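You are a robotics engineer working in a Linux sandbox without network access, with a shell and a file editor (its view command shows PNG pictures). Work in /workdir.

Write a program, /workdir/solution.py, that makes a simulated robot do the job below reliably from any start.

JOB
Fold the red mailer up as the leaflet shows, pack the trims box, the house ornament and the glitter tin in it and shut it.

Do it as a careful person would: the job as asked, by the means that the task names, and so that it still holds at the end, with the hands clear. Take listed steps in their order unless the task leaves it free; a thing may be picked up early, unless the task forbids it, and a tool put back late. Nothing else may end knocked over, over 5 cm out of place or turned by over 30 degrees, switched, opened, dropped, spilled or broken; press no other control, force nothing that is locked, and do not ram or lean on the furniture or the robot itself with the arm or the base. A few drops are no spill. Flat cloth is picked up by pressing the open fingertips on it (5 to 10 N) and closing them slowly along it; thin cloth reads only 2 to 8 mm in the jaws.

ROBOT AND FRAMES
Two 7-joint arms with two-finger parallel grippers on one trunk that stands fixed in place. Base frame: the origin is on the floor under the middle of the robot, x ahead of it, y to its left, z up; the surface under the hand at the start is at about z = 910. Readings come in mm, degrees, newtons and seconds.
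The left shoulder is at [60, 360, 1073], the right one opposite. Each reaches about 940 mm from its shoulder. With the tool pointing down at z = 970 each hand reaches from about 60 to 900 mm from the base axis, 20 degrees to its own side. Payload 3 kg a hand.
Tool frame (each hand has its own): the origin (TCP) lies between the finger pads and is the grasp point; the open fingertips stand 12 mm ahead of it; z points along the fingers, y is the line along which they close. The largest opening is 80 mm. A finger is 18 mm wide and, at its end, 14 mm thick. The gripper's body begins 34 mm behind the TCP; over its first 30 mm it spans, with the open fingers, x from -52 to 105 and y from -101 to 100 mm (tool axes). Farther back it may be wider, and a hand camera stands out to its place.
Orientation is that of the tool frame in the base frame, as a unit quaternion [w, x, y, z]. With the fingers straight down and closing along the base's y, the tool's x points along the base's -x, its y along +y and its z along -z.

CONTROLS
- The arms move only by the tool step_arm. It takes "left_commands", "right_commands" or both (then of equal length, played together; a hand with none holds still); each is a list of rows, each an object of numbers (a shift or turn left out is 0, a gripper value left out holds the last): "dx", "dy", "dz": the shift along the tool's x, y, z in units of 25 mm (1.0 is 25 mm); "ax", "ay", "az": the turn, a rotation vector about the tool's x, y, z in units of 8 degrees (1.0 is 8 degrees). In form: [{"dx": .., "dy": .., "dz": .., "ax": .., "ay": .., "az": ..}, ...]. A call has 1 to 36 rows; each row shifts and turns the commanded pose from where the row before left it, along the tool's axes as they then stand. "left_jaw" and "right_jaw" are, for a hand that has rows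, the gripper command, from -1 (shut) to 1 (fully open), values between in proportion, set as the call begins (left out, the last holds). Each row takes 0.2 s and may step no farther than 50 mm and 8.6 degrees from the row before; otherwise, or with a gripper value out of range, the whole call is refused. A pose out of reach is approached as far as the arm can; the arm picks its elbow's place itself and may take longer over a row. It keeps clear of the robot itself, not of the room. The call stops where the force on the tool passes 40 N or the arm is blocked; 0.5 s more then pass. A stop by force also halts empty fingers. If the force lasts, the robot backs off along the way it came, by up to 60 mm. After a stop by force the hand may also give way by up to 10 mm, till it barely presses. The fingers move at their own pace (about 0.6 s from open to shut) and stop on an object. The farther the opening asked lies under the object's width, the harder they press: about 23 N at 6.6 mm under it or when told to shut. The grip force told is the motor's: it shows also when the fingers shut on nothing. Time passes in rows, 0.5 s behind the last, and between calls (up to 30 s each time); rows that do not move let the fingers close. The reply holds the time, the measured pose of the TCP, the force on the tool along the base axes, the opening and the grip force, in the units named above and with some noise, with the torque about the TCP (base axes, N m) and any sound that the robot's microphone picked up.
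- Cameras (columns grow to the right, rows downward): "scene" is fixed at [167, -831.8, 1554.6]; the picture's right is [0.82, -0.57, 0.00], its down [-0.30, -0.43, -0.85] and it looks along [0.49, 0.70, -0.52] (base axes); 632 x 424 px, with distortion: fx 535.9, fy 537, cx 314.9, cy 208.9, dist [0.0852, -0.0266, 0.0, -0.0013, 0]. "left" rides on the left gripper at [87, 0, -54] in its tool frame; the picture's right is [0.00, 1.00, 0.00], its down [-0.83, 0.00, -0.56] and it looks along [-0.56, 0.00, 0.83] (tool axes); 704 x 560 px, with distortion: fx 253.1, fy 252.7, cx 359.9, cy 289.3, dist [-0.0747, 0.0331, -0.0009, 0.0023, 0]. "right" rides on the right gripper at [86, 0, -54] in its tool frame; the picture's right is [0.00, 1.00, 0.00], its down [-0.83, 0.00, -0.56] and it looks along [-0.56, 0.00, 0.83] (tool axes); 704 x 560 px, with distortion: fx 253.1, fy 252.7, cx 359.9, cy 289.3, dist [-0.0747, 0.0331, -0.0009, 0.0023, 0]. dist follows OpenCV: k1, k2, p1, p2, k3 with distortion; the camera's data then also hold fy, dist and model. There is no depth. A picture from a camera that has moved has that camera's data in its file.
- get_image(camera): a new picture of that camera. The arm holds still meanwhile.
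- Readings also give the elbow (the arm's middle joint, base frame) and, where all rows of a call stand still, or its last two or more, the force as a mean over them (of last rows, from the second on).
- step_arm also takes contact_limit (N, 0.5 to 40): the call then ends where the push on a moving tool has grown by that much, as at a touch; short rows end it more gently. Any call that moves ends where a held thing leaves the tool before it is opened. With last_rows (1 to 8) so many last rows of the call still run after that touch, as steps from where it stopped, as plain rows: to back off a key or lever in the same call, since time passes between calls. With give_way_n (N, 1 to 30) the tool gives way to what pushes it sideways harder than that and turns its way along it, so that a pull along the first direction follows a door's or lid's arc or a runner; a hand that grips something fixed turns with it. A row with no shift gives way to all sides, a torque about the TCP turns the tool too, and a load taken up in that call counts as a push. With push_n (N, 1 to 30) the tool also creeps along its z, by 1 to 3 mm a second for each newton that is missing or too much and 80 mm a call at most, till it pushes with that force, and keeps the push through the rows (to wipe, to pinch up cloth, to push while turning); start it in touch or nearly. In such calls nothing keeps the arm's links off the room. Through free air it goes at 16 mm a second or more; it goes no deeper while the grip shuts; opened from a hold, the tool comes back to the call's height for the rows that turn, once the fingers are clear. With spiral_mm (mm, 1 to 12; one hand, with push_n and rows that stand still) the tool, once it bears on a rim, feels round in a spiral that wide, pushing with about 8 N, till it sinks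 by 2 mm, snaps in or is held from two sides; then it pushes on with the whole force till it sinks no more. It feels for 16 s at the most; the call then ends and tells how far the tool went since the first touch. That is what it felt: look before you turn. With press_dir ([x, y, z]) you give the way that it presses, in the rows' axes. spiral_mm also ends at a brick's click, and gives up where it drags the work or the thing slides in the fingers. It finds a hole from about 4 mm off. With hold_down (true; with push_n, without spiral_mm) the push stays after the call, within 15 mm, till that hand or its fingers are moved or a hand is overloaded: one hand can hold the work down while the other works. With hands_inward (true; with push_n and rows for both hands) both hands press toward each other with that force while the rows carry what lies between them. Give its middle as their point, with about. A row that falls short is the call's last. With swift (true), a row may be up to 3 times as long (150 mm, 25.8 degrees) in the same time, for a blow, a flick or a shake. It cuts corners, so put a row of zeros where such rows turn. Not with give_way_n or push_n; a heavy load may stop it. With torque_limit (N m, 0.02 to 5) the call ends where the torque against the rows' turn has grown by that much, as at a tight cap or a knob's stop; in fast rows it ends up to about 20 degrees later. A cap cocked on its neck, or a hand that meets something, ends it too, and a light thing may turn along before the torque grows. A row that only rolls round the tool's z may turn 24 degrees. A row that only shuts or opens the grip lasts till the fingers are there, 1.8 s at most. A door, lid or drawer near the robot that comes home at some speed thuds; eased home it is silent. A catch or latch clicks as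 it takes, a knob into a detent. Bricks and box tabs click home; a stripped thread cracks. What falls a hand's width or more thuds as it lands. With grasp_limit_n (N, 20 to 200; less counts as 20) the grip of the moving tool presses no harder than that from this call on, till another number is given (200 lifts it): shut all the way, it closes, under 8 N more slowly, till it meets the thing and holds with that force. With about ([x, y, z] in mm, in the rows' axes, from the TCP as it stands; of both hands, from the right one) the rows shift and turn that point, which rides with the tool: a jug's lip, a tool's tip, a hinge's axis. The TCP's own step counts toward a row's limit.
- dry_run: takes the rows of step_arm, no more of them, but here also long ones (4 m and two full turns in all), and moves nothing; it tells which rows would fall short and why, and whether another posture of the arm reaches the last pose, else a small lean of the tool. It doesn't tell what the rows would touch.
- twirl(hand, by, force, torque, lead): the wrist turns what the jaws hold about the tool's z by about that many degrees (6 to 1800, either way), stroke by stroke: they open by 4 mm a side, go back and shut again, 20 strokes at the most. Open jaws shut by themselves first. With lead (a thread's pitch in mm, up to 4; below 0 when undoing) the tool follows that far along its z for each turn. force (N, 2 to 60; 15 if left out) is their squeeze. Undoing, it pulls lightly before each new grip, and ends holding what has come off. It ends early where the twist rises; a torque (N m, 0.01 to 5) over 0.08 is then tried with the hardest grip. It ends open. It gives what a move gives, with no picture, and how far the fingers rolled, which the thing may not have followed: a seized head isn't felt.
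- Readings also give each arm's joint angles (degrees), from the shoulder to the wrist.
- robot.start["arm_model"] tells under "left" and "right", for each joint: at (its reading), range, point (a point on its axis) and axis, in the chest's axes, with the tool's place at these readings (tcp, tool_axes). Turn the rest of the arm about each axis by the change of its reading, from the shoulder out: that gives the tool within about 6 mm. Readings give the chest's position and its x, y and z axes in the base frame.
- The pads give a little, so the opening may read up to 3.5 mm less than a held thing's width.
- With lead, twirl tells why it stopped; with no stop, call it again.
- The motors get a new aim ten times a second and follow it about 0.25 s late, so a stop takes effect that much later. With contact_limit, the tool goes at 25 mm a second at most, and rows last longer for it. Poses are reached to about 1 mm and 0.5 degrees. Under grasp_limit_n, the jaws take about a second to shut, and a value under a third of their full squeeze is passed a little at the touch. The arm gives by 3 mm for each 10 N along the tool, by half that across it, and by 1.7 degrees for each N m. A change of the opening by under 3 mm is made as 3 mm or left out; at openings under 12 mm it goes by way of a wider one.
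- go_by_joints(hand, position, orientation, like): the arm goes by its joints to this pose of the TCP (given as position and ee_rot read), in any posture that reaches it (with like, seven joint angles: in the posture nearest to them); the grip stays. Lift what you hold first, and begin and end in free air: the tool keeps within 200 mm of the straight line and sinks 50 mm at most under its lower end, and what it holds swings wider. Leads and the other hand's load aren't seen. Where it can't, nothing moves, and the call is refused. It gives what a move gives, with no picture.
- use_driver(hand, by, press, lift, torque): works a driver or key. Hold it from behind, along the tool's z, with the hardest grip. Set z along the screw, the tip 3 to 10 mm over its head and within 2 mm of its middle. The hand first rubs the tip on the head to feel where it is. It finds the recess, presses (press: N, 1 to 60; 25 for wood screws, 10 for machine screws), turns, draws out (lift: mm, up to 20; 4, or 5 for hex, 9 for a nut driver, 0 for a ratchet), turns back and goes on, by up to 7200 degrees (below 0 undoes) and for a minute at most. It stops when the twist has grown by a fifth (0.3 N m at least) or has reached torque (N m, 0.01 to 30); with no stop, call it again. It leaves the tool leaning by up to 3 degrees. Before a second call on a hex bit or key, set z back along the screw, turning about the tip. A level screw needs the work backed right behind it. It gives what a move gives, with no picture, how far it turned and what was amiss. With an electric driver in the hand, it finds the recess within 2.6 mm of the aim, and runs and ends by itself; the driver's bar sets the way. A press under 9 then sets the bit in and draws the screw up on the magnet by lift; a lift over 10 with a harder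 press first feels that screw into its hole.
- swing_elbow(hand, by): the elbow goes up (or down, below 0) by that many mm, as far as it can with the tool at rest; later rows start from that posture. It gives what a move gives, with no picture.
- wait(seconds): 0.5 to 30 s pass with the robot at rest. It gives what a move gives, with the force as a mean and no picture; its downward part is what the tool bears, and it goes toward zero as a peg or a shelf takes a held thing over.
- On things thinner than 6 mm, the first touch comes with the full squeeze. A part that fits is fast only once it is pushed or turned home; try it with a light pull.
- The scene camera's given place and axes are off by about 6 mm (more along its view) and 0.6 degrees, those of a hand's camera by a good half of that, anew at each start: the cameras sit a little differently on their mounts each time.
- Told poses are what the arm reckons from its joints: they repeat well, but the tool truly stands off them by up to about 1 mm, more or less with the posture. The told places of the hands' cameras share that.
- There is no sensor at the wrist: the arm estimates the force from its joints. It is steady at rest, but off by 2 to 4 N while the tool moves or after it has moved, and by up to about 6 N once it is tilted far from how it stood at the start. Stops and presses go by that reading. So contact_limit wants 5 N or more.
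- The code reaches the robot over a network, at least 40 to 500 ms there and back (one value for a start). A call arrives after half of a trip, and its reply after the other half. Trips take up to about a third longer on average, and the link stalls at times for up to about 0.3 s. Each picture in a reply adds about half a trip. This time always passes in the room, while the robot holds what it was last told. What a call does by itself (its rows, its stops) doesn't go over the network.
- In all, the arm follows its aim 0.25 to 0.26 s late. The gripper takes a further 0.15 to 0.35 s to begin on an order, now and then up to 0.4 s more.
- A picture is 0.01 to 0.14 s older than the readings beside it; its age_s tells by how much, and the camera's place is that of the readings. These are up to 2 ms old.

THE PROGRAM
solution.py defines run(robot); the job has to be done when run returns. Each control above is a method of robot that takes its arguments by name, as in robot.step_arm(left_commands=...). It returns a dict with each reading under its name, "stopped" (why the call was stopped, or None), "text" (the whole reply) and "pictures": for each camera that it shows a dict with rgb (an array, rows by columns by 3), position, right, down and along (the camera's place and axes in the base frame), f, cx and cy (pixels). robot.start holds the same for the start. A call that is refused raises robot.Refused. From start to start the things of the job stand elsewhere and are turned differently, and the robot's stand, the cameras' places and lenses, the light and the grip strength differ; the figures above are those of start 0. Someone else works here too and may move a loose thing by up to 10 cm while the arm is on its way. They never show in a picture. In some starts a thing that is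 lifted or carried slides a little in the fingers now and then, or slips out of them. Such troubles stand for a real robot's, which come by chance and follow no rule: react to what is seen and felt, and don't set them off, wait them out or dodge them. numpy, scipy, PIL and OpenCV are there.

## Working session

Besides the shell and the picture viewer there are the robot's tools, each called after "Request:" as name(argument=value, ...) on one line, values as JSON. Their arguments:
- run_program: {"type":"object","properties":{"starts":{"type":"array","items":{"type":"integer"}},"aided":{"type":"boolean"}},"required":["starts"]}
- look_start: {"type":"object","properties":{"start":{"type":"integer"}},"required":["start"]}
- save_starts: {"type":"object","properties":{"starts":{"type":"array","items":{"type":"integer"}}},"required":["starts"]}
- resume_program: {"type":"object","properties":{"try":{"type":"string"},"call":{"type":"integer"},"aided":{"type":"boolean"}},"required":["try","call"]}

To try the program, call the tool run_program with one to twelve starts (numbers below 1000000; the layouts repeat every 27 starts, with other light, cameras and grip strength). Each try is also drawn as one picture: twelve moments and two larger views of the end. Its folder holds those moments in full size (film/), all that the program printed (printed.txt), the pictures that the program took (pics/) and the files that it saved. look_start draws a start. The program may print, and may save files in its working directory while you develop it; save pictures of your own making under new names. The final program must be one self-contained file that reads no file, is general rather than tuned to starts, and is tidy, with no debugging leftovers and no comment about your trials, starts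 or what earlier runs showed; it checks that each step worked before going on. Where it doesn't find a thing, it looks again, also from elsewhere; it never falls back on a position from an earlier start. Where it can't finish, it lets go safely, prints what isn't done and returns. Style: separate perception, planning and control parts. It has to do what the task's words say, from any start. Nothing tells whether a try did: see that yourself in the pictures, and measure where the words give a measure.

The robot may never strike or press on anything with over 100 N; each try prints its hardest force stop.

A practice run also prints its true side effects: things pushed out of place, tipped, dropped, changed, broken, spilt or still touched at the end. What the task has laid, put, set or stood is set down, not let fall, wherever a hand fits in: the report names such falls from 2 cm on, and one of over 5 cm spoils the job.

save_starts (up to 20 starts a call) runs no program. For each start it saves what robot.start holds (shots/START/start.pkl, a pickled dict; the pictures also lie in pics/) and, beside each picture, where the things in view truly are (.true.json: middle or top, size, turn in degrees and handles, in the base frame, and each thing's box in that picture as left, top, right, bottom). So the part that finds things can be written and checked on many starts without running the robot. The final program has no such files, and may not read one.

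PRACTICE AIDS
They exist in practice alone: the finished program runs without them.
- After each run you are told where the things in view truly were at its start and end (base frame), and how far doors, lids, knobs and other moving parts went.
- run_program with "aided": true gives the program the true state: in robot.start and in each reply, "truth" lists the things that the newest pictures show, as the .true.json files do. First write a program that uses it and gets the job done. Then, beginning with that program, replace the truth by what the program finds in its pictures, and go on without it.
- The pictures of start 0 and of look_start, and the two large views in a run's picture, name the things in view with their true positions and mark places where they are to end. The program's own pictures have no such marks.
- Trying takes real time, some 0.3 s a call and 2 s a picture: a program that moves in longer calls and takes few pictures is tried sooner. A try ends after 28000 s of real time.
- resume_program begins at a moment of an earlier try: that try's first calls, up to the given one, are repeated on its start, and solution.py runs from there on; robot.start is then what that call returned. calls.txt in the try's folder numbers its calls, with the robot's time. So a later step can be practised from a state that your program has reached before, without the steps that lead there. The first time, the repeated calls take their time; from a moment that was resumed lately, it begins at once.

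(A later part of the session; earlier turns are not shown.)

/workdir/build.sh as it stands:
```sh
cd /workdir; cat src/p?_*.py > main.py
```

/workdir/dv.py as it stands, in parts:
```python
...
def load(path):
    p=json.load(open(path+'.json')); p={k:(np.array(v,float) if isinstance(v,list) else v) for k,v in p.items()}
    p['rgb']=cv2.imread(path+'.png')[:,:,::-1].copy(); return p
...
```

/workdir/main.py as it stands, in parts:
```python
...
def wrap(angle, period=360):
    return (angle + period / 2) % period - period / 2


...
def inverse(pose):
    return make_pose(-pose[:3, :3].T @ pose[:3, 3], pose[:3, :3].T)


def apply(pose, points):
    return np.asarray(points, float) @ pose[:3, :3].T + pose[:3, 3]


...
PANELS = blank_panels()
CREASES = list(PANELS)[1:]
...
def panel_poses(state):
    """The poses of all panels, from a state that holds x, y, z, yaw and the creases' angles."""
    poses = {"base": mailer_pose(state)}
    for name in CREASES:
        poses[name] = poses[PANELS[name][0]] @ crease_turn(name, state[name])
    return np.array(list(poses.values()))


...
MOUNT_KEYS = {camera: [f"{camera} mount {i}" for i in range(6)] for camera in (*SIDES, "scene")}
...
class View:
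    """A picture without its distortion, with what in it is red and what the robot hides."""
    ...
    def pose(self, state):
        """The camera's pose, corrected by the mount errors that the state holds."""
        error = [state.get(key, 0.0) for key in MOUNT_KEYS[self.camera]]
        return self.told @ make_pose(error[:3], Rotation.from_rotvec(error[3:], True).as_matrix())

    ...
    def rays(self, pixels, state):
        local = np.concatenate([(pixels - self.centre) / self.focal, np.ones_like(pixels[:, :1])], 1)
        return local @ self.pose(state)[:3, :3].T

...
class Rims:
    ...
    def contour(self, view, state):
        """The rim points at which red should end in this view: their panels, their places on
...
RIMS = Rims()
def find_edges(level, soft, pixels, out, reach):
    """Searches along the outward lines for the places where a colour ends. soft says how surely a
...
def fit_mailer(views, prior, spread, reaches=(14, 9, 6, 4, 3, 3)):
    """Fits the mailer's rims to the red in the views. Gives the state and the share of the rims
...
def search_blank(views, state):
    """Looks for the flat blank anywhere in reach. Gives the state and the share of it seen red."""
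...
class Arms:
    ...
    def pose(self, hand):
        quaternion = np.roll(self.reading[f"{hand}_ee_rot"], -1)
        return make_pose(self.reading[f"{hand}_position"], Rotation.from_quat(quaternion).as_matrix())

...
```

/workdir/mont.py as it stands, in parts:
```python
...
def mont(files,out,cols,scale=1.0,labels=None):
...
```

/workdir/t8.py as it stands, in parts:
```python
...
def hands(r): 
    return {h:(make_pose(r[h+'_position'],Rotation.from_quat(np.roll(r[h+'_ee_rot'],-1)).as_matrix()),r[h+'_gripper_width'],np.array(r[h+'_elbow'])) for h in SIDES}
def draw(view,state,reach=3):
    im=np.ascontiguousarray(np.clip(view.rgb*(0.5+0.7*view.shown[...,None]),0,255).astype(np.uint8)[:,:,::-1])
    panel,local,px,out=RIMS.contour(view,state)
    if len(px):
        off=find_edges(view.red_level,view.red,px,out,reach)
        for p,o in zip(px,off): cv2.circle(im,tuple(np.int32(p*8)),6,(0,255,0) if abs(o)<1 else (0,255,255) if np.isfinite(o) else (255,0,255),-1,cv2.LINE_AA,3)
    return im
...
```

```bash
cd /workdir; cat lib.py; cat dv.py mont.py lay.py last.sh; ls runs/082_start0 runs/082_start0/pics; cat mock.py
```

```text
import numpy as np, time, json, pickle, os, sys
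from scipy.spatial.transform import Rotation as Rot
np.set_printoptions(precision=1,suppress=True,linewidth=200)
A=lambda *a: np.array(a,float)
def q2R(q): return Rot.from_quat([q[1],q[2],q[3],q[0]]).as_matrix()
def rot(axis,deg): 
    axis=np.asarray(axis,float); return Rot.from_rotvec(axis/np.linalg.norm(axis)*np.radians(deg)).as_matrix()
Rx=lambda a:rot([1,0,0],a); Ry=lambda a:rot([0,1,0],a); Rz=lambda a:rot([0,0,1],a)
DOWN=np.diag([-1.,1,-1])
def T(p=(0,0,0),R=np.eye(3)):
    M=np.eye(4); M[:3,:3]=R; M[:3,3]=p; return M
def inv(M): return T(-M[:3,:3].T@M[:3,3],M[:3,:3].T)
def ang(Ra,Rb): return np.degrees(np.linalg.norm(Rot.from_matrix(Ra.T@Rb).as_rotvec()))
def interp(a,b,step=40,turn=7.5):
    rv=Rot.from_matrix(a[:3,:3].T@b[:3,:3]).as_rotvec(); d=b[:3,3]-a[:3,3]
    n=int(max(1,np.ceil(np.linalg.norm(d)/step-1e-6),np.ceil(np.degrees(np.linalg.norm(rv))/turn-1e-6)))
    return [T(a[:3,3]+d*k/n,a[:3,:3]@Rot.from_rotvec(rv*k/n).as_matrix()) for k in range(1,n+1)]
def split(R,h):
    """lean (rotation vector) and azimuth of the camera, unwrapped into the wrist's range"""
    z=R[:,2]; ax=np.cross([0,0,-1.],z); n=np.linalg.norm(ax); sw=ax/max(n,1e-9)*np.arctan2(n,-z[2])
    x=Rot.from_rotvec(-sw).apply(R[:,0]); az=np.degrees(np.arctan2(x[1],x[0])); lo=(-70 if h=='left' else -290)-60*z[1]
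    return sw,(az-lo)%360+lo
def path(a,b,h,step=40,turn=7.5):
    if ang(a[:3,:3],b[:3,:3])<25: return interp(a,b,step,turn)
    (s0,a0),(s1,a1)=split(a[:3,:3],h),split(b[:3,:3],h); d=b[:3,3]-a[:3,3]
    n=int(np.ceil(max(np.linalg.norm(d)/step,(abs(a1-a0)+np.degrees(np.linalg.norm(s1-s0)))/turn)))
    return [T(a[:3,3]+d*k,Rot.from_rotvec(s0+(s1-s0)*k).as_matrix()@lean(a0+(a1-a0)*k)) for k in np.arange(1,n+1)/n]
def row(a,b):
    d=a[:3,:3].T@(b[:3,3]-a[:3,3])/25; r=np.degrees(Rot.from_matrix(a[:3,:3].T@b[:3,:3]).as_rotvec())/8
    return dict(zip(['dx','dy','dz','ax','ay','az'],map(float,np.r_[d,r])))
_log=[]
def log(*a):
    if not _log: _log.append(open('log.txt','w'))
    print(*a,file=_log[0],flush=True)
class Bot:
    def __init__(s,robot):
        s.r=robot; s.s=robot.start; s.cmd={h:s.pose(h) for h in ('left','right')}; s.tr={}; s.ears=False; s.note(s.s); s.n=0; s.save('first')
    def note(s,r):
        for t in r.get('truth') or []: s.tr[t['name']]=t
        s.last=r.get('truth') or []
    def save(s,n): pickle.dump({**{k:v for k,v in s.s.items() if k!='pictures'},'truth':list(s.tr.values())},open(n+'.pkl','wb'))
    def pose(s,h): return T(s.s[h+'_position'],q2R(s.s[h+'_ee_rot']))
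    def force(s,h): return np.array(s.s[h+'_force'])
    def go(s,left=None,right=None,step=40,turn=7.5,jl=None,jr=None,say=None,sync=False,check=True,**o):
        P={}
        for h,w in (('left',left),('right',right)):
            if w is None: continue
            if isinstance(w,np.ndarray) and w.ndim==2: w=[w]
            cur=s.cmd[h]; P[h]=[]
            for x in w: P[h]+=path(cur,x,h,step,turn); cur=x
        n=max(map(len,P.values()))
        for h in P: P[h]+= [P[h][-1]]*(n-len(P[h]))
        i=-36
        while (i:=i+36)<n:
            kw=dict(o)
            for h in P:
                seq=[s.cmd[h]]+P[h][i:i+36]; seq[1]=interp(seq[0],seq[1],49,8.5)[0]; kw[h+'_commands']=[row(a,b) for a,b in zip(seq,seq[1:])]; s.cmd[h]=seq[-1]
            if check:
                d=s.r.dry_run(**{k:v for k,v in kw.items() if k.endswith('_commands')}); s.n+=1
                if d['text']!='every row is in reach': log('DRY',say,d['text'])
                if d['text']!='every row is in reach': raise RuntimeError('reach')
            if jl is not None: kw['left_jaw']=jl/40-1
            if jr is not None: kw['right_jaw']=jr/40-1
            s.s=s.r.step_arm(**kw); s.note(s.s); s.n+=1; s.save('st%03d'%s.n)
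            extra=[l for l in s.s['text'].split('\n') if not l.startswith(('stops so','t:','left_','right_','chest','left joints','right joints','truth'))]
            if say is not None or s.s['stopped'] or extra:
                log(f"#{s.n} t={s.s['t']} {say}",*[f"{h[0]} p{s.pose(h)[:3,3]} e{s.pose(h)[:3,3]-s.cmd[h][:3,3]} {ang(s.pose(h)[:3,:3],s.cmd[h][:3,:3]):.1f} F{s.force(h)} w{s.s[h+'_gripper_width']}" for h in P],'STOP' if s.s['stopped'] else '',*[e[:140] for e in extra if 'by as much as was asked' not in e])
            if s.s['stopped'] or sync:
                for h in P: s.cmd[h]=s.pose(h)
                if s.s['stopped'] and 'contact_limit' not in o and 'held thing' not in s.s['stopped']: raise RuntimeError(s.s['stopped'])
                if s.s['stopped'] and 'held thing' in s.s['stopped']: i+=int(s.s['stopped'].split('row ')[1].split()[0].rstrip(':'))-37; check=False; continue
                if s.s['stopped']: break
        return s.s['stopped']
    def pic(s,cam):
        r=s.r.get_image(camera=cam); s.note(r); s.n+=1; return r['pictures'][cam]
    def mailer(s):
        m=s.tr['red mailer']; return T([m['centre'][0],m['centre'][1],910],Rz(m['yaw']))
    def angles(s,cam=None):
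        if cam: s.pic(cam)
        log('   ',' '.join(sorted(''.join(w[0] for w in t['name'][11:].split())+'='+str(t['now']) for t in s.last if 'now' in t and 'mailer' in t['name'] and abs(t['now'])>1.5 and ('ear' not in t['name'] or s.ears))),[(t['centre'],t['yaw'],t['tilt']) for t in s.last if t['name']=='red mailer'])
def tool(tip,z,x,at=(0,0,12)):
    """tool pose with point `at` (tool frame) at tip, z along z, x near x"""
    z=np.array(z,float); z/=np.linalg.norm(z); x=np.array(x,float); x-=z*(x@z); x/=np.linalg.norm(x)
    R=np.c_[x,np.cross(z,x),z]; return T(np.array(tip,float)-R@np.array(at,float),R)
def up(M,d): return T([0,0,d])@M

def lean(psi,a=0,b=0):
    c,s=np.cos(np.radians(psi)),np.sin(np.radians(psi))
    return np.array([[c,s,0],[s,-c,0],[0,0,-1]])@Ry(-a)@Rx(b)
def at(p,R,pt=(0,0,12)): return T(np.array(p,float)-R@np.array(pt,float),R)
def mv(M,d): return T(d)@M
def pdir(H,d): return [float(x) for x in H[:3,:3].T@np.array(d,float)]
def press(b,h,H,n=28,jaw=None,high=50):
    b.go(**{h:[up(H,high),up(H,3)]},**({'j'+h[0]:jaw} if jaw is not None else {}))
    o=dict(push_n=n,press_dir=pdir(H,[0,0,-1]),hold_down=True,check=False)
    b.go(**{h:[b.cmd[h]]*6},**o)
    f=b.force(h)[:2]
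    b.go(**{h:[mv(b.cmd[h],np.r_[f*.3,0])]*2},say='press',**o)
    return np.r_[f*.3,0]
def unpress(b,h,back=(0,0,0),d=20):
    for i in range(3):
        try: return b.go(**{h:[mv(b.cmd[h],A(0,0,9)-back),mv(b.cmd[h],A(0,0,d+9)-back)]},step=3,check=False,sync=True)
        except RuntimeError: back=A(0,0,0)
def touch(b,h,d=A(0,0,-1),depth=10,lim=7):
    b.go(**{h:mv(b.cmd[h],d*depth)},step=1,contact_limit=lim,check=False)
    return b.pose(h)
def bite(b,h,P,inward,path,n=8,normal=None,sink=.5):
    """P: pose with the pad 4 mm off the edge, on the table; path: (inward, up) offsets. returns dz, edge offset"""
    b.go(**{h:[up(P,20),up(P,4)]}); C=touch(b,h); dz=C[2,3]-P[2,3]; P=up(P,dz)
    b.go(**{h:[P]*2},check=False)
    o=dict(push_n=n,press_dir=pdir(P,inward if normal is None else normal),check=False)
    b.go(**{h:[up(P,-sink*min(1,k/6)) for k in range(1,11)]},**o); log(inv(P)@b.pose(h)@[0,0,0,1]); E=b.pose(h); d0=(E-P)[:3,3]@inward; f0=b.force(h)
    b.go(**{h:[mv(P,A(0,0,z-sink)+inward*f) for f,z in path]},**o); d1=(b.pose(h)-P)[:3,3]@inward-path[-1][0]
    log('bite dz %.1f edge %.1f top %.1f'%(dz,d0,d1),f0,b.force(h)); b.angles()
    b.go(**{h:[mv(b.cmd[h],-inward*(path[-1][0]+12))]},step=3,check=False,sync=True); b.angles()
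    b.go(**{h:mv(P,inward*(min(d0,d1)-5))},step=8,check=False)
    return dz,d0-4,d1-4
def swing(L,angles): return [(L-L*np.cos(np.radians(t)),L*np.sin(np.radians(t))) for t in angles]
def mirror(P,s=-1): return P if s>0 else np.diag([-1.,1,1,1])@P@np.diag([1.,-1,1,1])
def about(c,R): c=np.array(c,float); return T(c-R@c,R)
import json,cv2,numpy as np
from mont import mont
def load(path):
    p=json.load(open(path+'.json')); p={k:(np.array(v,float) if isinstance(v,list) else v) for k,v in p.items()}
    p['rgb']=cv2.imread(path+'.png')[:,:,::-1].copy(); return p
def project(p,P):
    d=np.asarray(P,float)-p['position']
    z=d@p['along']; z=np.where(z>1,z,np.nan); x=d@p['right']/z; y=d@p['down']/z
    k1,k2,p1,p2,k3=p['dist']; r2=x*x+y*y; g=1+k1*r2+k2*r2*r2+k3*r2**3
    xd=x*g+2*p1*x*y+p2*(r2+2*x*x); yd=y*g+p1*(r2+2*y*y)+2*p2*x*y
    return np.stack([p['cx']+p['f']*xd,p['cy']+p['fy']*yd],-1)
def ortho(p,c,yaw,ur,vr,z,s=2):
    u=np.arange(ur[0]*s,ur[1]*s)/s; v=np.arange(vr[1]*s,vr[0]*s,-1)/s
    U,V=np.meshgrid(u,v); a=np.radians(yaw)
    P=np.stack([c[0]+U*np.cos(a)-V*np.sin(a),c[1]+U*np.sin(a)+V*np.cos(a),np.full(U.shape,z)],-1)
    m=np.nan_to_num(project(p,P),nan=-1).astype(np.float32)
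    return cv2.remap(p['rgb'],m[...,0],m[...,1],cv2.INTER_CUBIC)[:,:,::-1].copy()
def grid(im,ur,vr,s,step=20):
    for u in range(int(np.ceil(ur[0]/step))*step,ur[1],step):
        x=int((u-ur[0])*s); im[::4,x]=(255,255,0); cv2.putText(im,str(u),(x+1,12),0,0.4,(0,255,255),1)
    for v in range(int(np.ceil(vr[0]/step))*step+step,vr[1],step):
        y=int((vr[1]-v)*s); im[y,::4]=(255,255,0); cv2.putText(im,str(v),(0,y-2),0,0.4,(0,255,255),1)
    return im
import sys,cv2,numpy as np
def mont(files,out,cols,scale=1.0,labels=None):
    ims=[cv2.imread(f) if isinstance(f,str) else f for f in files]
    h=max(i.shape[0] for i in ims); w=max(i.shape[1] for i in ims)
    rows=(len(ims)+cols-1)//cols
    M=np.zeros((rows*h,cols*w,3),np.uint8)
    for k,i in enumerate(ims):
        i=i.copy()
        if labels: cv2.putText(i,str(labels[k]),(5,25),0,0.8,(0,255,255),2)
        M[(k//cols)*h:(k//cols)*h+i.shape[0],(k%cols)*w:(k%cols)*w+i.shape[1]]=i
    M=cv2.resize(M,None,fx=scale,fy=scale,interpolation=cv2.INTER_AREA if scale<1 else cv2.INTER_CUBIC)
    cv2.imwrite(out,M)
import json,glob,numpy as np,cv2
from geo import PAN
def things(n):
    th={}
    for f in sorted(glob.glob(f'/workdir/shots/{n}/pics/*.true.json')):
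        for t in json.load(open(f))['things']:
            c=t.get('centre') or t.get('top'); th[t['name']+str(c)]={**t,'c':c}
    return list(th.values())
if __name__=='__main__':
    for t in things(15):
        if 'mailer ' not in t['name']: print({a:b for a,b in t.items() if a not in('box','c')})
    ims=[]
    for n in range(27):
        im=np.full((250,330,3),255,np.uint8); pr=lambda P:np.c_[(560-np.array(P)[:,1])*.29,(1150-np.array(P)[:,0])*.29].astype(np.int32)
        for t in things(n):
            a=np.radians(t.get('yaw',0)); R=np.array([[np.cos(a),np.sin(a)],[-np.sin(a),np.cos(a)]])
            if t['name']=='red mailer':
                for v in PAN.values(): cv2.polylines(im,[pr(np.array(v[3])@R+t['c'][:2])],True,(0,0,220))
                yaw=t['yaw']
            elif 'mailer' not in t['name']:
                s=t['size']; P=np.array([(-1,-1),(1,-1),(1,1),(-1,1)])*np.array(s[:2])/2
                col=(0,160,0) if t['name'] in('trims box','house ornament','glitter tin') else (200,0,0) if s[2]>25 else (0,0,0)
                cv2.polylines(im,[pr(P@R+t['c'][:2])],True,col)
                if 'blue window' in t['name']: e=t['c'][0]-79; cv2.polylines(im,[pr([(e,-600),(e,600)])],False,(128,128,128)); cv2.polylines(im,[pr([(e+600,-600),(e+600,600)])],False,(128,128,128))
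        cv2.putText(im,f'{n} {yaw}',(2,12),0,.45,(0,0,0)); cv2.rectangle(im,(0,0),(329,249),(200,200,200)); ims.append(im)
    from mont import mont; mont(ims[:15],'view/a.png',5); mont(ims[15:],'view/b.png',4)
d=$(ls -d /workdir/runs/* | sort -V | tail -1); echo $d; tail -n ${2:-200} $d/log.txt | cut -c1-${1:-200}; tail -4 $d/printed.txt | cut -c1-300
runs/082_start0:
calls.txt
film
film.png
pics
printed.txt
solution.py
survey.pkl

runs/082_start0/pics:
000_left.json
000_left.png
000_right.json
000_right.png
000_scene.json
000_scene.png
003_left.json
003_left.png
004_right.json
004_right.png
008_left.json
008_left.png
009_right.json
009_right.png
014_left.json
014_left.png
015_right.json
015_right.png
016_scene.json
016_scene.png
"""kinematic stand-in: python3 mock.py [state.pkl]  (state saved by Bot.save)"""
import sys,os,pickle,runpy,glob
sys.path.insert(0,'/workdir')
from geo import *
class Mock:
    class Refused(Exception): pass
    def __init__(s,st):
        s.start=st; s.st=dict(st); s.q={h:np.array(st[h+'_joint angles'],float) for h in ARM}; s.P={h:T(st[h+'_position'],q2R(st[h+'_ee_rot'])) for h in ARM}; s.n=0
    def dry_run(s,**k): return {'text':'every row is in reach'}
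    def get_image(s,camera): return {'pictures':{camera:None},'truth':s.start.get('truth')}
    def wait(s,**k): return s.st
    def step_arm(s,**k):
        s.n+=1; st=s.st=dict(s.st); st.update(text='click',stopped=None)
        for h in ARM:
            bad=[]; m=999
            for i,r in enumerate(k.get(h+'_commands',[])):
                g=lambda n:r.get(n,0)
                s.P[h]=s.P[h]@T(A(g('dx'),g('dy'),g('dz'))*25,Rot.from_rotvec(np.radians(A(g('ax'),g('ay'),g('az'))*8)).as_matrix())
                s.q[h],ok=ARM[h].ik(s.P[h],s.q[h],it=9); m=min(m,ARM[h].margin(s.q[h]))
                if not ok: bad.append(i)
            if bad or m<5: print('call',s.n,h,'BAD rows' if bad else 'tight',bad[:4],s.q[h].round(),s.P[h][:3,3])
            st[h+'_position']=s.P[h][:3,3]; x=Rot.from_matrix(s.P[h][:3,:3]).as_quat(); st[h+'_ee_rot']=[x[3],*x[:3]]; st[h+'_joint angles']=s.q[h]
            if h+'_jaw' in k: st[h+'_gripper_width']=max(2.8,(k[h+'_jaw']+1)*40)
        return st
f=sys.argv[1] if len(sys.argv)>1 else max(glob.glob('/workdir/runs/*/first.pkl'),key=os.path.getmtime)
os.chdir('/tmp'); m=Mock(pickle.load(open(f,'rb'))); runpy.run_path('/workdir/solution.py')['run'](m); print('ok',m.n,'calls')
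```

```bash
cd /workdir; sed -n 207,258p seq.py; cat geo.py
```

```text
def lidtop(w,u=45): return at([u,54.1+218*np.cos(np.radians(w))+1.5,218],lean(0,15),(0,-40,0))
def s_sides(b,M):
    L=lambda X:M@mirror(X); U=M[:3,0]
    G=L(wallgrip(45,84)); grip(b,'left',G); s_raise(b,M,'right',239,G)
    b.go(right=[M@side(t) for t in np.r_[68:90:4,90]],say='90'); b.angles(); b.go(right=[M@side(t) for t in np.r_[86:36:-6]]); b.go(right=[mv(b.cmd['right'],U*60),mv(b.cmd['right'],U*60+A(0,0,100))]); b.angles()
    letgo(b,'left'); b.go(left=mv(b.cmd['left'],-U*150+A(0,0,40))); b.angles('left'); log('== wrap',b.n); M=b.mailer()
    G=M@wallgrip(45,84); grip(b,'right',G); s_raise(b,M,'left',100,G)
    b.go(left=[L(side(t)) for t in np.r_[68:160:4,160]],say='160'); b.angles()
    b.go(right=M@about([0,-54.1,1.5],Rx(-6.5))@inv(M)@G,step=3,say='upright'); b.angles()
    letgo(b,'right',w=20); b.angles('right'); log('== lid',b.n)
    b.go(right=[M@mv(lidtop(83),A(30,-90,50)),M@up(lidtop(72),45),M@lidtop(72)],jr=80,say='behind'); b.angles('right')
    b.go(right=M@lidtop(90.5),step=8,say='lid'); b.angles('right'); b.angles('scene')
    s_lock(b,M,'left'); b.angles('right')
def lidtop(v,u=45): return at([u,v,200],lean(0,10),(0,-40,12))
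def s_wrap(b,M,h):
    s=1 if h=='right' else -1; P=lambda X:M@mirror(X,s); go=lambda X,**k:b.go(**{h:X},**k); J=lambda w,h=h:{'j'+h[0]:w}
    go([P(side(t)) for t in np.r_[164:237:4]],say='236'); b.angles()
    X=lambda w,z=49:P(at([100.5-w/2,-2,z],lean(-90,18),(0,0,0)))
    for w in(38,28): go([X(w)]*3,**J(w),check=False); b.angles()
def s_lock(b,M,h):
    s=1 if h=='right' else -1; P=lambda X:M@mirror(X,s); go=lambda X,**k:b.go(**{h:X},**k); J=lambda w,h=h:{'j'+h[0]:w}; wd=lambda:b.s[h+'_gripper_width']
    X=lambda w,z=49:P(at([100.5-w/2,-2,z],lean(-90,18),(0,0,0)))
    go([X(14)]*3,**J(18),check=False); b.angles()
    for i in range(5):
        go([X(11)]*4,**J(7.5),check=False,say='pinch'); b.angles()
        if wd()<9.7: break
        go([X(11)]*2,**J(wd()+5),check=False)
    z=42
    while z>28:
        go([X(11,z)]*3,check=False,say='press'); b.angles(); f=b.force(h)[2]
        if f>22: break
        z-=min(6,(27-f)/2.2)
    go([X(11,43)]*3,check=False,say='ease'); b.angles()
def s_side1(b,M):
    L=lambda X:M@mirror(X); U=M[:3,0]
    G=M@wallgrip(45,84); grip(b,'right',G); s_raise(b,M,'left',239,G)
    b.go(right=M@about([0,-54.1,1.5],Rx(-6))@inv(M)@G,step=3,say='upright'); b.angles()
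    b.go(left=[L(side(t)) for t in np.r_[68:160:4,160]],say='160'); b.angles()
    letgo(b,'right',w=20); b.go(right=M@mv(lidtop(40),A(50,-40,70)),jr=80); b.angles('right'); s_wrap(b,M,'left'); log('== lid',b.n)
    b.go(right=[M@up(lidtop(180),55),M@lidtop(180)],jr=80,say='behind'); b.angles('right')
    b.go(right=M@lidtop(54),step=10,say='lid'); b.angles('right'); b.angles('scene')
    s_lock(b,M,'left'); b.angles('right')
    letgo(b,'left'); b.go(right=[M@lidtop(75),M@up(lidtop(75),55)]); b.angles('right')
def lidtop(w,u=35): return at([u,55.6+206/np.tan(np.radians(w)),207],lean(-90,28),(9,0,12))
def s_side1(b,M,h):
    s=1 if h=='right' else -1; o='left' if s>0 else 'right'; P=lambda X:M@mirror(X,s); Q=lambda X:M@mirror(X,-s); U=M[:3,0]*s; oth=lambda X,**k:b.go(**{o:X},**k)
    G=Q(wallgrip(45,84)); grip(b,o,G); s_raise(b,M,h,239,G)
    oth(M@about([0,-54.1,1.5],Rx(-6))@inv(M)@G,step=3,say='upright'); b.angles()
    b.go(**{h:[P(side(t)) for t in np.r_[68:160:4,160]]},say='160'); b.angles()
    letgo(b,o,w=20); oth([mv(b.cmd[o],-U*40+A(0,0,170)),Q(mv(lidtop(90),A(30,-40,70)))],**{'j'+o[0]:0}); b.angles(o); s_wrap(b,M,h); log('== lid',b.n)
    w=b.tr['red mailer back wall']['now']-8
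    oth([Q(up(lidtop(w),50)),Q(lidtop(w))],say='behind'); b.angles(o)
"""dev only: blank model, hand model, arm kinematics"""
import numpy as np, pickle, cv2
from scipy.spatial import ConvexHull
from lib import *
def mir(P): return [(-u,v) for u,v in P]
def flip(P): return [(u,-v) for u,v in P]
EAR=[(94.9,56),(143,56),(143,104.5),(118,118.5),(94.9,120)]
WING=[(86.7,125),(105,130),(122,141),(135,154),(144,168),(144,200),(89,220),(86.7,220)]
PAN={'base':(None,None,None,[(-98.3,-54.1),(98.3,-54.1),(98.3,54.1),(-98.3,54.1)]),
 'fw':('base',(0,-54.1),(-1,0),[(-94.9,-54.1),(94.9,-54.1),(94.9,-120.6),(-94.9,-120.6)]),
 'bw':('base',(0,54.1),(1,0),[(-94.9,54.1),(94.9,54.1),(94.9,122.1),(-94.9,122.1)]),
 'l':('bw',(0,122.1),(1,0),[(-86.7,122.1),(86.7,122.1),(86.7,226),(-86.7,226)]),
 'tf':('l',(0,226),(1,0),[(-82,226),(82,226),(82,270),(76,281),(65,287),(-65,287),(-76,281),(-82,270)])}
for s,n in ((1,'r'),(-1,'l')):
    f=(lambda P:P) if s>0 else mir
    PAN[n+'fe']=('fw',(s*94.9,0),(0,-s),f(flip(EAR))); PAN[n+'be']=('bw',(s*94.9,0),(0,-s),f(EAR))
    PAN[n+'lw']=('l',(s*86.7,0),(0,-s),f(WING))
    PAN[n+'ow']=('base',(s*98.3,0),(0,-s),f([(98.3,-54.3),(166.2,-54.3),(166.2,54.3),(98.3,54.3)]))
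    PAN[n+'wt']=(n+'ow',(s*166.2,0),(0,-s),f([(166.2,-51),(173.1,-51),(173.1,51),(166.2,51)]))
    PAN[n+'iw']=(n+'wt',(s*173.1,0),(0,-s),f([(173.1,-50.5),(239,-47),(239,47),(173.1,50.5)]))
def frames(ang):
    F={'base':np.eye(4)}
    for n,(p,h,ax,_) in PAN.items():
        if p: 
            c=A(h[0],h[1],1.5); R=rot([ax[0],ax[1],0],ang.get(n,0)); F[n]=F[p]@T(c-R@c,R)
    return F
def _samp(P,d=3.):
    P=np.array(P,float); o=[]
    for a,b in zip(P,np.roll(P,-1,0)):
        n=int(np.linalg.norm(b-a)/2)+1; o+=[a+(b-a)*k/n for k in range(n)]
    g=np.stack(np.meshgrid(np.arange(P[:,0].min(),P[:,0].max(),d),np.arange(P[:,1].min(),P[:,1].max(),d)),-1).reshape(-1,2)
    g=[x for x in g if cv2.pointPolygonTest(P.astype(np.float32),tuple(map(float,x)),False)>0]
    Q=np.array(o+g); return np.c_[Q,np.full(len(Q),1.5),np.ones(len(Q))].T
SAMP={n:_samp(v[3]) for n,v in PAN.items()}
def boxp(x,y,z): return [(a,b,c) for a in x for b in y for c in z]
def cyl(r,z,c=(0,0)): return [(c[0]+r*np.cos(a),c[1]+r*np.sin(a),k) for a in np.arange(0,6.28,.5236) for k in z]
def hull(P): 
    P=np.array(P,float); return P,np.unique(ConvexHull(P).equations.round(5),axis=0)
FIX={'body':hull(boxp((-19,19),(-101,101),(-34,))+boxp((-26,26),(-98,98),(-100,))+boxp((-32,32),(-25,25),(-95,-105))),
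 'cam':hull([(x,y,z) for x,z in((78,-61),(96,-48),(110,-69),(91,-83)) for y in(-14,14)]),
 'rod':hull([(x,y,z) for x,z in((30,-90),(30,-102),(82,-66),(86,-78)) for y in(-6,6)]),
 'box':hull(boxp((-52,-28),(-17,17),(-45,-82))),
 'l7':hull(cyl(45,(-105,-165))),'pilot':hull(boxp((-34,34),(-90,90),(-105,-150)))}
from functools import lru_cache
@lru_cache(None)
def hand(w):
    H=dict(FIX)
    for s,n in((1,'f+'),(-1,'f-')):
        H[n]=hull(boxp((-9,9),(s*w/2,s*(w/2+14)),(12,-8))); H[n+'b']=hull(boxp((-9,9),(s*w/2,s*(w/2+14)),(-8,))+boxp((-10.5,10.5),(s*(w/2+2),s*(w/2+26)),(-34,)))
    return H
def clear(M,w,ang,skip=(),table=True):
    """M: tool pose in mailer frame; returns {(part,panel):distance} for close pairs"""
    F=frames(ang); Mi=inv(M); out={}
    for n,S in SAMP.items():
        Q=(Mi@F[n]@S)
        for h,(P,E) in hand(w).items():
            d=(E@Q).max(0).min()-1.5
            if (h,n) not in skip and not (h[0]=='f' and ('f',n) in skip): out[(h,n)]=d
    if table:
        for h,(P,E) in hand(w).items():
            if ('f','table') in skip and h[0]=='f': continue
            out[(h,'table')]=(P@M[2,:3]).min()+M[2,3]
    return out
def worst(c,k=3,lim=15): return ' '.join(f'{a}/{b}:{d:.0f}' for (a,b),d in sorted(c.items(),key=lambda x:x[1])[:k] if d<lim)
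def handhand(Ma,wa,Mb,wb):
    best=1e9
    for X,wx,Y,wy in((Ma,wa,Mb,wb),(Mb,wb,Ma,wa)):
        Q=inv(Y)@X@cloud(wx)
        for h,(P,E) in hand(wy).items(): best=min(best,(E@Q).max(0).min())
    return best
@lru_cache(None)
def cloud(w):
    o=[]
    for h,(P,E) in hand(w).items():
        for i in range(len(P)):
            for j in range(i):
                for t in np.linspace(0,1,5): o.append(P[i]*t+P[j]*(1-t))
    o=np.unique(np.round(np.array(o)/3)*3,axis=0); return np.c_[o,np.ones(len(o))].T
_st=pickle.load(open('/workdir/shots/2/start.pkl','rb'))
class Arm:
    def __init__(s,h,st=_st):
        m=st['arm_model'][h]; s.h=h; s.q0=np.array(m['at']); s.rng=np.array(m['range']); c=np.array(st['chest position'])
        s.p=np.array(m['point'])+c; s.a=np.array(m['axis']); s.a/=np.linalg.norm(s.a,axis=1)[:,None]
        U,_,V=np.linalg.svd(np.array(m['tool_axes']).T); s.M=T(np.array(m['tcp'])+c,U@V)
        s.K=[np.array([[0,-a[2],a[1]],[a[2],0,-a[0]],[-a[1],a[0],0]]) for a in s.a]
    def fk(s,q):
        R=np.eye(3); t=np.zeros(3); P=[];Ax=[]
        for i,d in enumerate(np.radians(q-s.q0)):
            P.append(R@s.p[i]+t); Ax.append(R@s.a[i]); K=s.K[i]; r=np.eye(3)+np.sin(d)*K+(1-np.cos(d))*K@K
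            t=t+R@(s.p[i]-r@s.p[i]); R=R@r
        return T(t,R)@s.M,np.array(P),np.array(Ax)
    def ik(s,M,q=None,pref=None,it=60):
        q=(s.q0 if q is None else q).copy(); mid=s.rng.mean(1) 
        for k in range(it):
            C,P,Ax=s.fk(q); e=np.r_[(M[:3,3]-C[:3,3])/300,Rot.from_matrix(M[:3,:3]@C[:3,:3].T).as_rotvec()]
            n=np.linalg.norm(e)
            if n<1e-3 and k>it//3: break
            J=np.r_[np.cross(Ax,C[:3,3]-P).T/300,Ax.T]; Ji=J.T@np.linalg.inv(J@J.T+1e-3*np.eye(6))
            g=np.radians((np.clip(q,s.rng[:,0]+25,s.rng[:,1]-25)-q))*.5; g[2]+=-np.radians(q[2])*.05
            dq=Ji@(e*min(1,.4/n))+(np.eye(7)-Ji@J)@g*(k<it*.7)
            q=np.clip(q+np.degrees(dq),s.rng[:,0],s.rng[:,1])
        return q,n<5e-3
    def margin(s,q): return np.minimum(q-s.rng[:,0],s.rng[:,1]-q).min()
    def solve(s,M,q=None):
        best=None
        for q7 in ([None] if q is not None else [-150,-45,60]):
            q0=q if q is not None else np.r_[s.q0[:6],q7]
            x,ok=s.ik(M,q0)
            if ok and(best is None or s.margin(x)>s.margin(best)): best=x
        return best
ARM={h:Arm(h) for h in('left','right')}
def lean(psi,a=0,b=0):
    """hand pointing down, camera towards azimuth psi, then the hand's top leans a deg towards the camera side and b deg towards tool +y"""
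    c,s=np.cos(np.radians(psi)),np.sin(np.radians(psi))
    return np.array([[c,s,0],[s,-c,0],[0,0,-1]])@Ry(-a)@Rx(b)
def at(p,R,pt=(0,0,12)): return T(np.array(p,float)-R@np.array(pt,float),R)
def draw(ang,hands,views=((0,90),(-90,0),(0,0),(-50,30)),out='view/a.png',s=1.0):
    F=frames(ang); ims=[]
    for az,el in views:
        V=Rx(-(90-el))@Rz(-az); im=np.full((420,520,3),255,np.uint8)
        pr=lambda P:((np.array(P)-[0,30,70])@V.T)[:,:2]*[s,-s]+[260,210]
        for n,v in PAN.items():
            P=np.array([F[n]@[u,w,1.5,1] for u,w in v[3]])[:,:3]; cv2.polylines(im,[pr(P).astype(int)],True,(0,0,200),1)
        for M,w in hands:
            for h,(P,E) in hand(w).items(): cv2.polylines(im,[cv2.convexHull(pr(P@M[:3,:3].T+M[:3,3]).astype(np.int32))],True,(90,60,0),1)
        ims.append(im)
    from mont import mont; mont(ims,out,2)
if __name__=='__main__':
    for h in ARM: print(ARM[h].fk(np.array(_st[h+'_joint angles']))[0][:3,3],_st[h+'_position'])
    print(lean(180).round(2), lean(180,20).round(2), lean(180,0,20).round(2))
    print(ARM['right'].solve(at([620,-50,915],lean(270))))
    draw(dict(fw=80,bw=80,rfe=70,rbe=60,low=50,lwt=30,liw=30,rlw=40,tf=30),[(at([120,20,30],lean(0,30)),20)])
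```

```bash
cd /workdir; python3 -c "
import pickle
raw,tr=pickle.load(open('runs/082_start0/survey.pkl','rb'))
print(len(raw)); c,p,r=raw[0]; print(c,type(p),list(p.keys()) if hasattr(p,'keys') else p); print(r['text'])
for t in tr[:3]: print(t)
" 2>&1 | cut -c1-600; cat runs/082_start0/pics/003_left.json; cat runs/082_start0/calls.txt | cut -c1-200 | head -20; cat runs/082_start0/printed.txt | head -5; nproc; free -g | head -2
```

```text
10
scene <class 'dict'> ['position', 'right', 'down', 'along', 'f', 'cx', 'cy', 'fy', 'dist', 'model', 'age_s', 'rgb']
t: 0.0
left_position: [643.1, 259.8, 1191.4]
left_ee_rot: [0.0, 0.0, 1.0, 0.0]
left_force: [0.0, 0.0, 0.0]
left_wrist_torque: [0.0, 0.0, 0.0]
left_gripper_width: 79.9
left_finger_force: 0.0
left_joint angles: [6.7, 5.3, 3.2, 94.2, -0.3, 80.5, 9.9]
left_elbow: [169.9, 342.2, 1380.2]
right_position: [612.8, -294.4, 1167.3]
right_ee_rot: [0.0, 0.001, 1.0, 0.0]
right_force: [0.0, 0.0, 0.0]
right_wrist_torque: [0.0, 0.0, 0.0]
right_gripper_width: 79.9
right_finger_force: 0.1
right_joint angles: [4.8, -1.1, 1.9, 105.6, 0.0, 75.6, 6.8]
right_elbow: [136.0, -351.0, 1391.1]
chest position: [-0.0, 0.1, 1073.0]
chest axes: [[1.0, -0.0002, 0.0], [0.0002, 1.0, 0.0], [0.0, 0.0, 1.0]]
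{'name': 'red mailer', 'centre': [593.0, 109.0, 911.0], 'size': [196.0, 108.0, 3.0], 'yaw': -66.0, 'tilt': 0, 'foot_top_z': [910.0, 913.0]}
{'name': 'trims box', 'centre': [669.0, -227.0, 919.0], 'size': [50.0, 80.0, 18.0], 'yaw': 82.0, 'tilt': 0, 'foot_top_z': [910.0, 928.0]}
{'name': 'red mailer inside', 'top': [596.0, 110.0, 913.0], 'size': [152.0, 81.0], 'yaw': -66.0}
{"position": [608.6, 383.9, 1156.0], "right": [0.9843, 0.1769, 0.0006], "down": [0.1026, -0.5732, 0.813], "along": [0.1442, -0.8, -0.5823], "f": 253.1, "cx": 359.9, "cy": 289.3, "fy": 252.7, "dist": [-0.0747, 0.0331, -0.0009, 0.0023, 0], "model": "radial", "age_s": 0.026}1 0.5 s dry_run
2 4.5 s step_arm
3 4.9 s get_image
4 5.5 s get_image
5 6.0 s dry_run
6 9.7 s step_arm
7 10.1 s get_image
8 10.7 s get_image
9 11.2 s dry_run
10 15.9 s step_arm
11 16.3 s get_image
12 16.9 s get_image
13 17.4 s get_image
['stopped', 'text', 'taken', 'truth', 'pictures']
['stopped', 'text', 'taken', 'truth', 'pictures']
['stopped', 'text', 'taken', 'truth', 'pictures']
['stopped', 'text', 'taken', 'truth', 'pictures']
['stopped', 'text', 'taken', 'truth', 'pictures']
2
               total        used        free      shared  buff/cache   available
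Mem:               3           0           3           0           0           3
```

```bash
cd /workdir; ls -la runs/082_start0/survey.pkl; python3 -c "
import pickle
raw,tr=pickle.load(open('runs/082_start0/survey.pkl','rb'))
for c,p,r in raw: print(c,type(p['rgb']),getattr(p['rgb'],'shape',None),p['age_s'])
print(set(t['name'] for t in tr))
"; grep -rh "heard" runs/07*/log.txt | head -3 | cut -c1-400; df -h /workdir | tail -1; du -sh runs
```

```text
-rw-r--r-- 1 agent agent 11118417 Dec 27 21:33 runs/082_start0/survey.pkl
scene <class 'numpy.ndarray'> (424, 632, 3) 0.027
right <class 'numpy.ndarray'> (560, 704, 3) 0.056
left <class 'numpy.ndarray'> (560, 704, 3) 0.043
left <class 'numpy.ndarray'> (560, 704, 3) 0.026
right <class 'numpy.ndarray'> (560, 704, 3) 0.043
left <class 'numpy.ndarray'> (560, 704, 3) 0.023
right <class 'numpy.ndarray'> (560, 704, 3) 0.03
left <class 'numpy.ndarray'> (560, 704, 3) 0.021
right <class 'numpy.ndarray'> (560, 704, 3) 0.038
scene <class 'numpy.ndarray'> (424, 632, 3) 0.037
{'window wall', 'red mailer left outer wall', 'red mailer right inner wall', 'glitter tin', 'red mailer right wall top', 'red door gable', 'house ornament', 'blue window gable', 'dishwasher tablet', 'red mailer left back ear', 'red mailer lid', 'red mailer right outer wall', 'red mailer left inner wall', 'trims box', 'red mailer left lid wing', 'red mailer right back ear', 'red mailer left front ear', 'red mailer back wall', 'red mailer right front ear', 'snowy tree', 'red mailer', 'red mailer left wall top', 'red mailer inside', 'red mailer front wall'}
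#6 t=397.3 ease r p[555.3  22.  950.1] e[ 0.5 -0.8 -3.1] 1.6 F[0.1 0.4 1. ] w9.4  heard: click, click
#6 t=396.4 19 r p[556.   22.5 948.9] e[ 1.2 -0.3  9.7] 1.4 F[-4.  -3.2 23.2] w9.7  heard: click, click
#16 t=381.6 press r p[555.9  21.7 950.1] e[ 0.6 -1.1 12.1] 0.4 F[-4.7 -3.9 24.5] w9.4  heard: click, click
/dev/vda        252G  2.3G   79G   3% /
812M	runs
```

```bash
cd /workdir; bash build.sh; cat > t9.py <<'E'
from t8 import *
import glob
np.set_printoptions(precision=1,suppress=True,linewidth=200)
def load(n):
    raw,tr=pickle.load(open(f'runs/082_start{n}/survey.pkl','rb'))
    return [View(c,p,hands(r)) for c,p,r in raw],tr
NS=[0,1,3,6,8,11,15,17,19,22,24,26]
def first(V):
    s={k:0. for k in CREASES+sum(MOUNT_KEYS.values(),[])}; s['z']=910.
    s,q=search_blank(V,s)
    sp={'x':20,'y':20,'yaw':5}
    for c,K in MOUNT_KEYS.items(): sp.update(dict(zip(K,np.array([3.5,3.5,5,.35,.35,.35])*(1.7 if c=='scene' else 1))))
    return fit_mailer(V,s,sp)
if __name__=='__main__':
  acc={}
  for n in NS:
    V,tr=load(n); t0=time.time(); f,sh=first(V); m=[t for t in tr if t['name']=='red mailer'][0]
    print(n,'%.2f'%sh,np.round([f['x']-m['centre'][0],f['y']-m['centre'][1],wrap(f['yaw']-m['yaw'])],1),np.round([f[k] for k in MOUNT_KEYS['left']+MOUNT_KEYS['right']],1),'%.1f'%(time.time()-t0))
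    if n==17:
        from mont import mont; mont([draw(v,f) for v in V[3:9]],'view/a.png',3,.9)
    poses=panel_poses(f)
    for v in V:
        if v.camera=='scene': continue
        panel,local,px,out=RIMS.contour(v,f)
        if not len(px): continue
        off=find_edges(v.red_level,v.red,px,out,3); e=px+np.nan_to_num(off)[:,None]*out
        eye=v.pose(f)[:3,3]; r=v.rays(e,f); P=eye+r*((913-eye[2])/r[:,2])[:,None]; L=apply(inverse(poses[0]),P)
        for p,l,q,o in zip(panel,local,L,off):
            if not np.isfinite(o): continue
            i=np.argmin(np.abs(RIMS.points-l[:2]).sum(1)+9*(RIMS.panel!=p)); nr=RIMS.normals[i]; d=np.linalg.norm(apply(poses[0],l)-eye)
            toward=(apply(inverse(poses[0]),eye)[:2]-l[:2])@nr>0
            if d<330: acc.setdefault((list(PANELS)[p],tuple(nr.round(2)),toward),[]).append((q-l)[:2]@nr)
  for k in sorted({k[:2] for k in acc}):
    if 'left' in k[0]: continue
    o=[]
    for kk in (k,(k[0].replace('right','left'),(-k[1][0],k[1][1]))):
      for t in (True,False):
        a=acc.get((*kk,t),[]); o.append('%5.1f(%4d)'%(np.median(a) if a else np.nan,len(a)))
    print(k[0].ljust(16),np.array(k[1]),*o)
E
python3 t9.py
```

```text
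0 0.85 [-0.6 -0.3 -0.5] [ 1.  -4.1 -2.8  0.2 -0.3  0.2 -1.5  1.4  0.8 -0.5 -0.2  0.2] 1.2
1 0.90 [-1.  -2.   0.3] [-1.9 -2.5  4.6 -0.   0.2  0.1  1.6 -5.1 -1.1 -0.3 -0.   0. ] 1.4
3 0.81 [ 0.9  0.2 -0.1] [ 0.3 -3.7  1.1  0.1 -0.1  0.2  1.3  0.6  4.7 -0.2  0.1  0. ] 1.1
6 0.86 [ 0.4  0.4 -0. ] [-5.  -2.4  1.1  0.1 -0.1 -0.3  2.8 -1.5  0.3 -0.2  0.1  0.1] 1.1
8 0.88 [-0.2  0.3  0.4] [ 2.  -2.2  1.5  0.1  0.1 -0.2  0.1  1.1  7.3 -0.1 -0.1 -0.6] 0.9
11 0.89 [-0.9  0.9  0.2] [ 0.5  1.6  0.4  0.   0.1  0.2  1.  -1.3  2.3 -0.1  0.  -0.3] 0.7
15 0.87 [-0.1 -0.2 -0.2] [-2.5  1.5  0.4 -0.4 -0.   0.   1.  -0.1 -3.8 -0.2  0.3 -0.2] 0.8
17 0.86 [-1.5  1.6  0.4] [ 2.3  2.9  0.  -0.1 -0.1  0.2  2.7 -0.9  0.3 -0.2  0.1 -0.4] 0.8
19 0.91 [-1.3  0.6 -0.1] [-3.2  0.5 -0.1 -0.2 -0.1 -0.   4.5 -4.1 -1.3 -0.2  0.4 -0.3] 0.8
22 0.84 [-1.2 -0.6 -0.2] [-3.   0.7  0.3 -0.  -0.2  0.   2.9 -3.6 -2.1  0.1  0.1 -0.1] 1.2
24 0.81 [-0.7 -0.3 -0.3] [ 0.5  1.2  6.9  0.   0.1 -0.1  0.2  2.2  5.1 -0.3  0.2 -0.2] 1.2
26 0.81 [ 0.3 -0.1  0.1] [-1.5 -1.2  9.8 -0.  -0.1 -0.2  0.7  0.6  6.9 -0.2  0.4 -0.2] 1.2
back             [-1.  0.]   2.6(   2)   nan(   0)   nan(   0)   nan(   0)
back             [0. 1.]   nan(   0)  -0.2(   1)   nan(   0)  -0.2(   1)
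front            [ 0. -1.]   0.0( 655)   0.2( 178)   0.0( 655)   0.2( 178)
lid              [-1.  0.]   1.8(   9)   0.2(   5)   1.6(   9)   0.6(   5)
lid              [0. 1.]   1.3(  13)   0.6(   5)   1.3(  13)   0.6(   5)
lid              [1. 0.]   1.6(   9)   0.6(   5)   1.8(   9)   0.2(   5)
right back ear   [0.1 1. ]   0.5(  40)  -0.0(  21)   0.4(  32)   0.3(  43)
right back ear   [0.5 0.9]   0.7(  59)   0.4(  31)   0.8(  68)   0.4(  43)
right back ear   [1. 0.]   1.5( 130)   1.0(  28)   1.2( 220)   1.2(  22)
right front ear  [ 0.1 -1. ]  -1.3(  56)  -1.1(  31)  -1.1(  80)  -1.2(  39)
right front ear  [ 0.5 -0.9]  -0.9(  67)  -0.7(  46)  -0.7(  95)  -0.7(  53)
right front ear  [ 1. -0.]   1.6( 107)   0.3(  69)   1.2( 170)   1.3(  78)
right inner      [ 0.1 -1. ]   0.2( 116)   0.0(  95)   0.2( 195)   0.1( 134)
right inner      [0.1 1. ]   1.9(  95)   1.5( 130)   1.8( 167)   1.5( 170)
right inner      [1. 0.]  -0.5(  72)  -0.6( 158)  -0.8( 163)  -0.3( 206)
right outer      [ 0. -1.]   0.4(  48)   0.4(  36)   0.5(  82)   0.3(  35)
right outer      [0. 1.]   2.1(  29)   1.7(  48)   2.0(  59)   1.6(  54)
right outer      [1. 0.]   0.5(  11)   0.5(   6)   0.6(  19)   1.1(   2)
right top        [ 0. -1.]  -0.3(  11)  -0.6(   9)  -0.2(  20)  -0.5(  10)
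right top        [0. 1.]   1.4(   7)   0.7(  12)   1.1(  14)   0.8(  13)
right wing       [ 0.3 -1. ]   1.9(  11)   1.1(  21)   1.6(  24)   1.4(   9)
right wing       [0.3 0.9]  -0.5( 122)  -0.7(  51)  -0.9(  92)  -0.6(  85)
right wing       [ 0.5 -0.8]   1.6(  28)   1.0(  36)   1.1(  52)   1.2(  20)
right wing       [ 0.7 -0.7]   0.5(  21)   0.2(  27)   0.1(  45)   0.1(  12)
right wing       [ 0.8 -0.5]   0.4(  23)   0.4(  24)   0.3(  44)   0.1(  12)
right wing       [1. 0.]   1.5(  52)   1.3(  42)   1.3(  68)   0.7(  30)
tuck             [-1.  0.]   0.2(  57)  -0.3(  39)   0.5(  56)   0.5(  40)
tuck             [-0.9  0.5]   0.0(   9)  -0.3(   9)   0.5(  14)   0.3(  10)
tuck             [-0.5  0.9]  -0.2(   8)   0.2(   9)  -0.0(   6)   0.4(  16)
tuck             [0. 1.]   0.2( 109)   0.5( 154)   0.2( 109)   0.5( 154)
tuck             [0.5 0.9]  -0.0(   6)   0.4(  16)  -0.2(   8)   0.2(   9)
tuck             [0.9 0.5]   0.5(  14)   0.3(  10)   0.0(   9)  -0.3(   9)
tuck             [1. 0.]   0.5(  56)   0.5(  40)   0.2(  57)  -0.3(  39)
```

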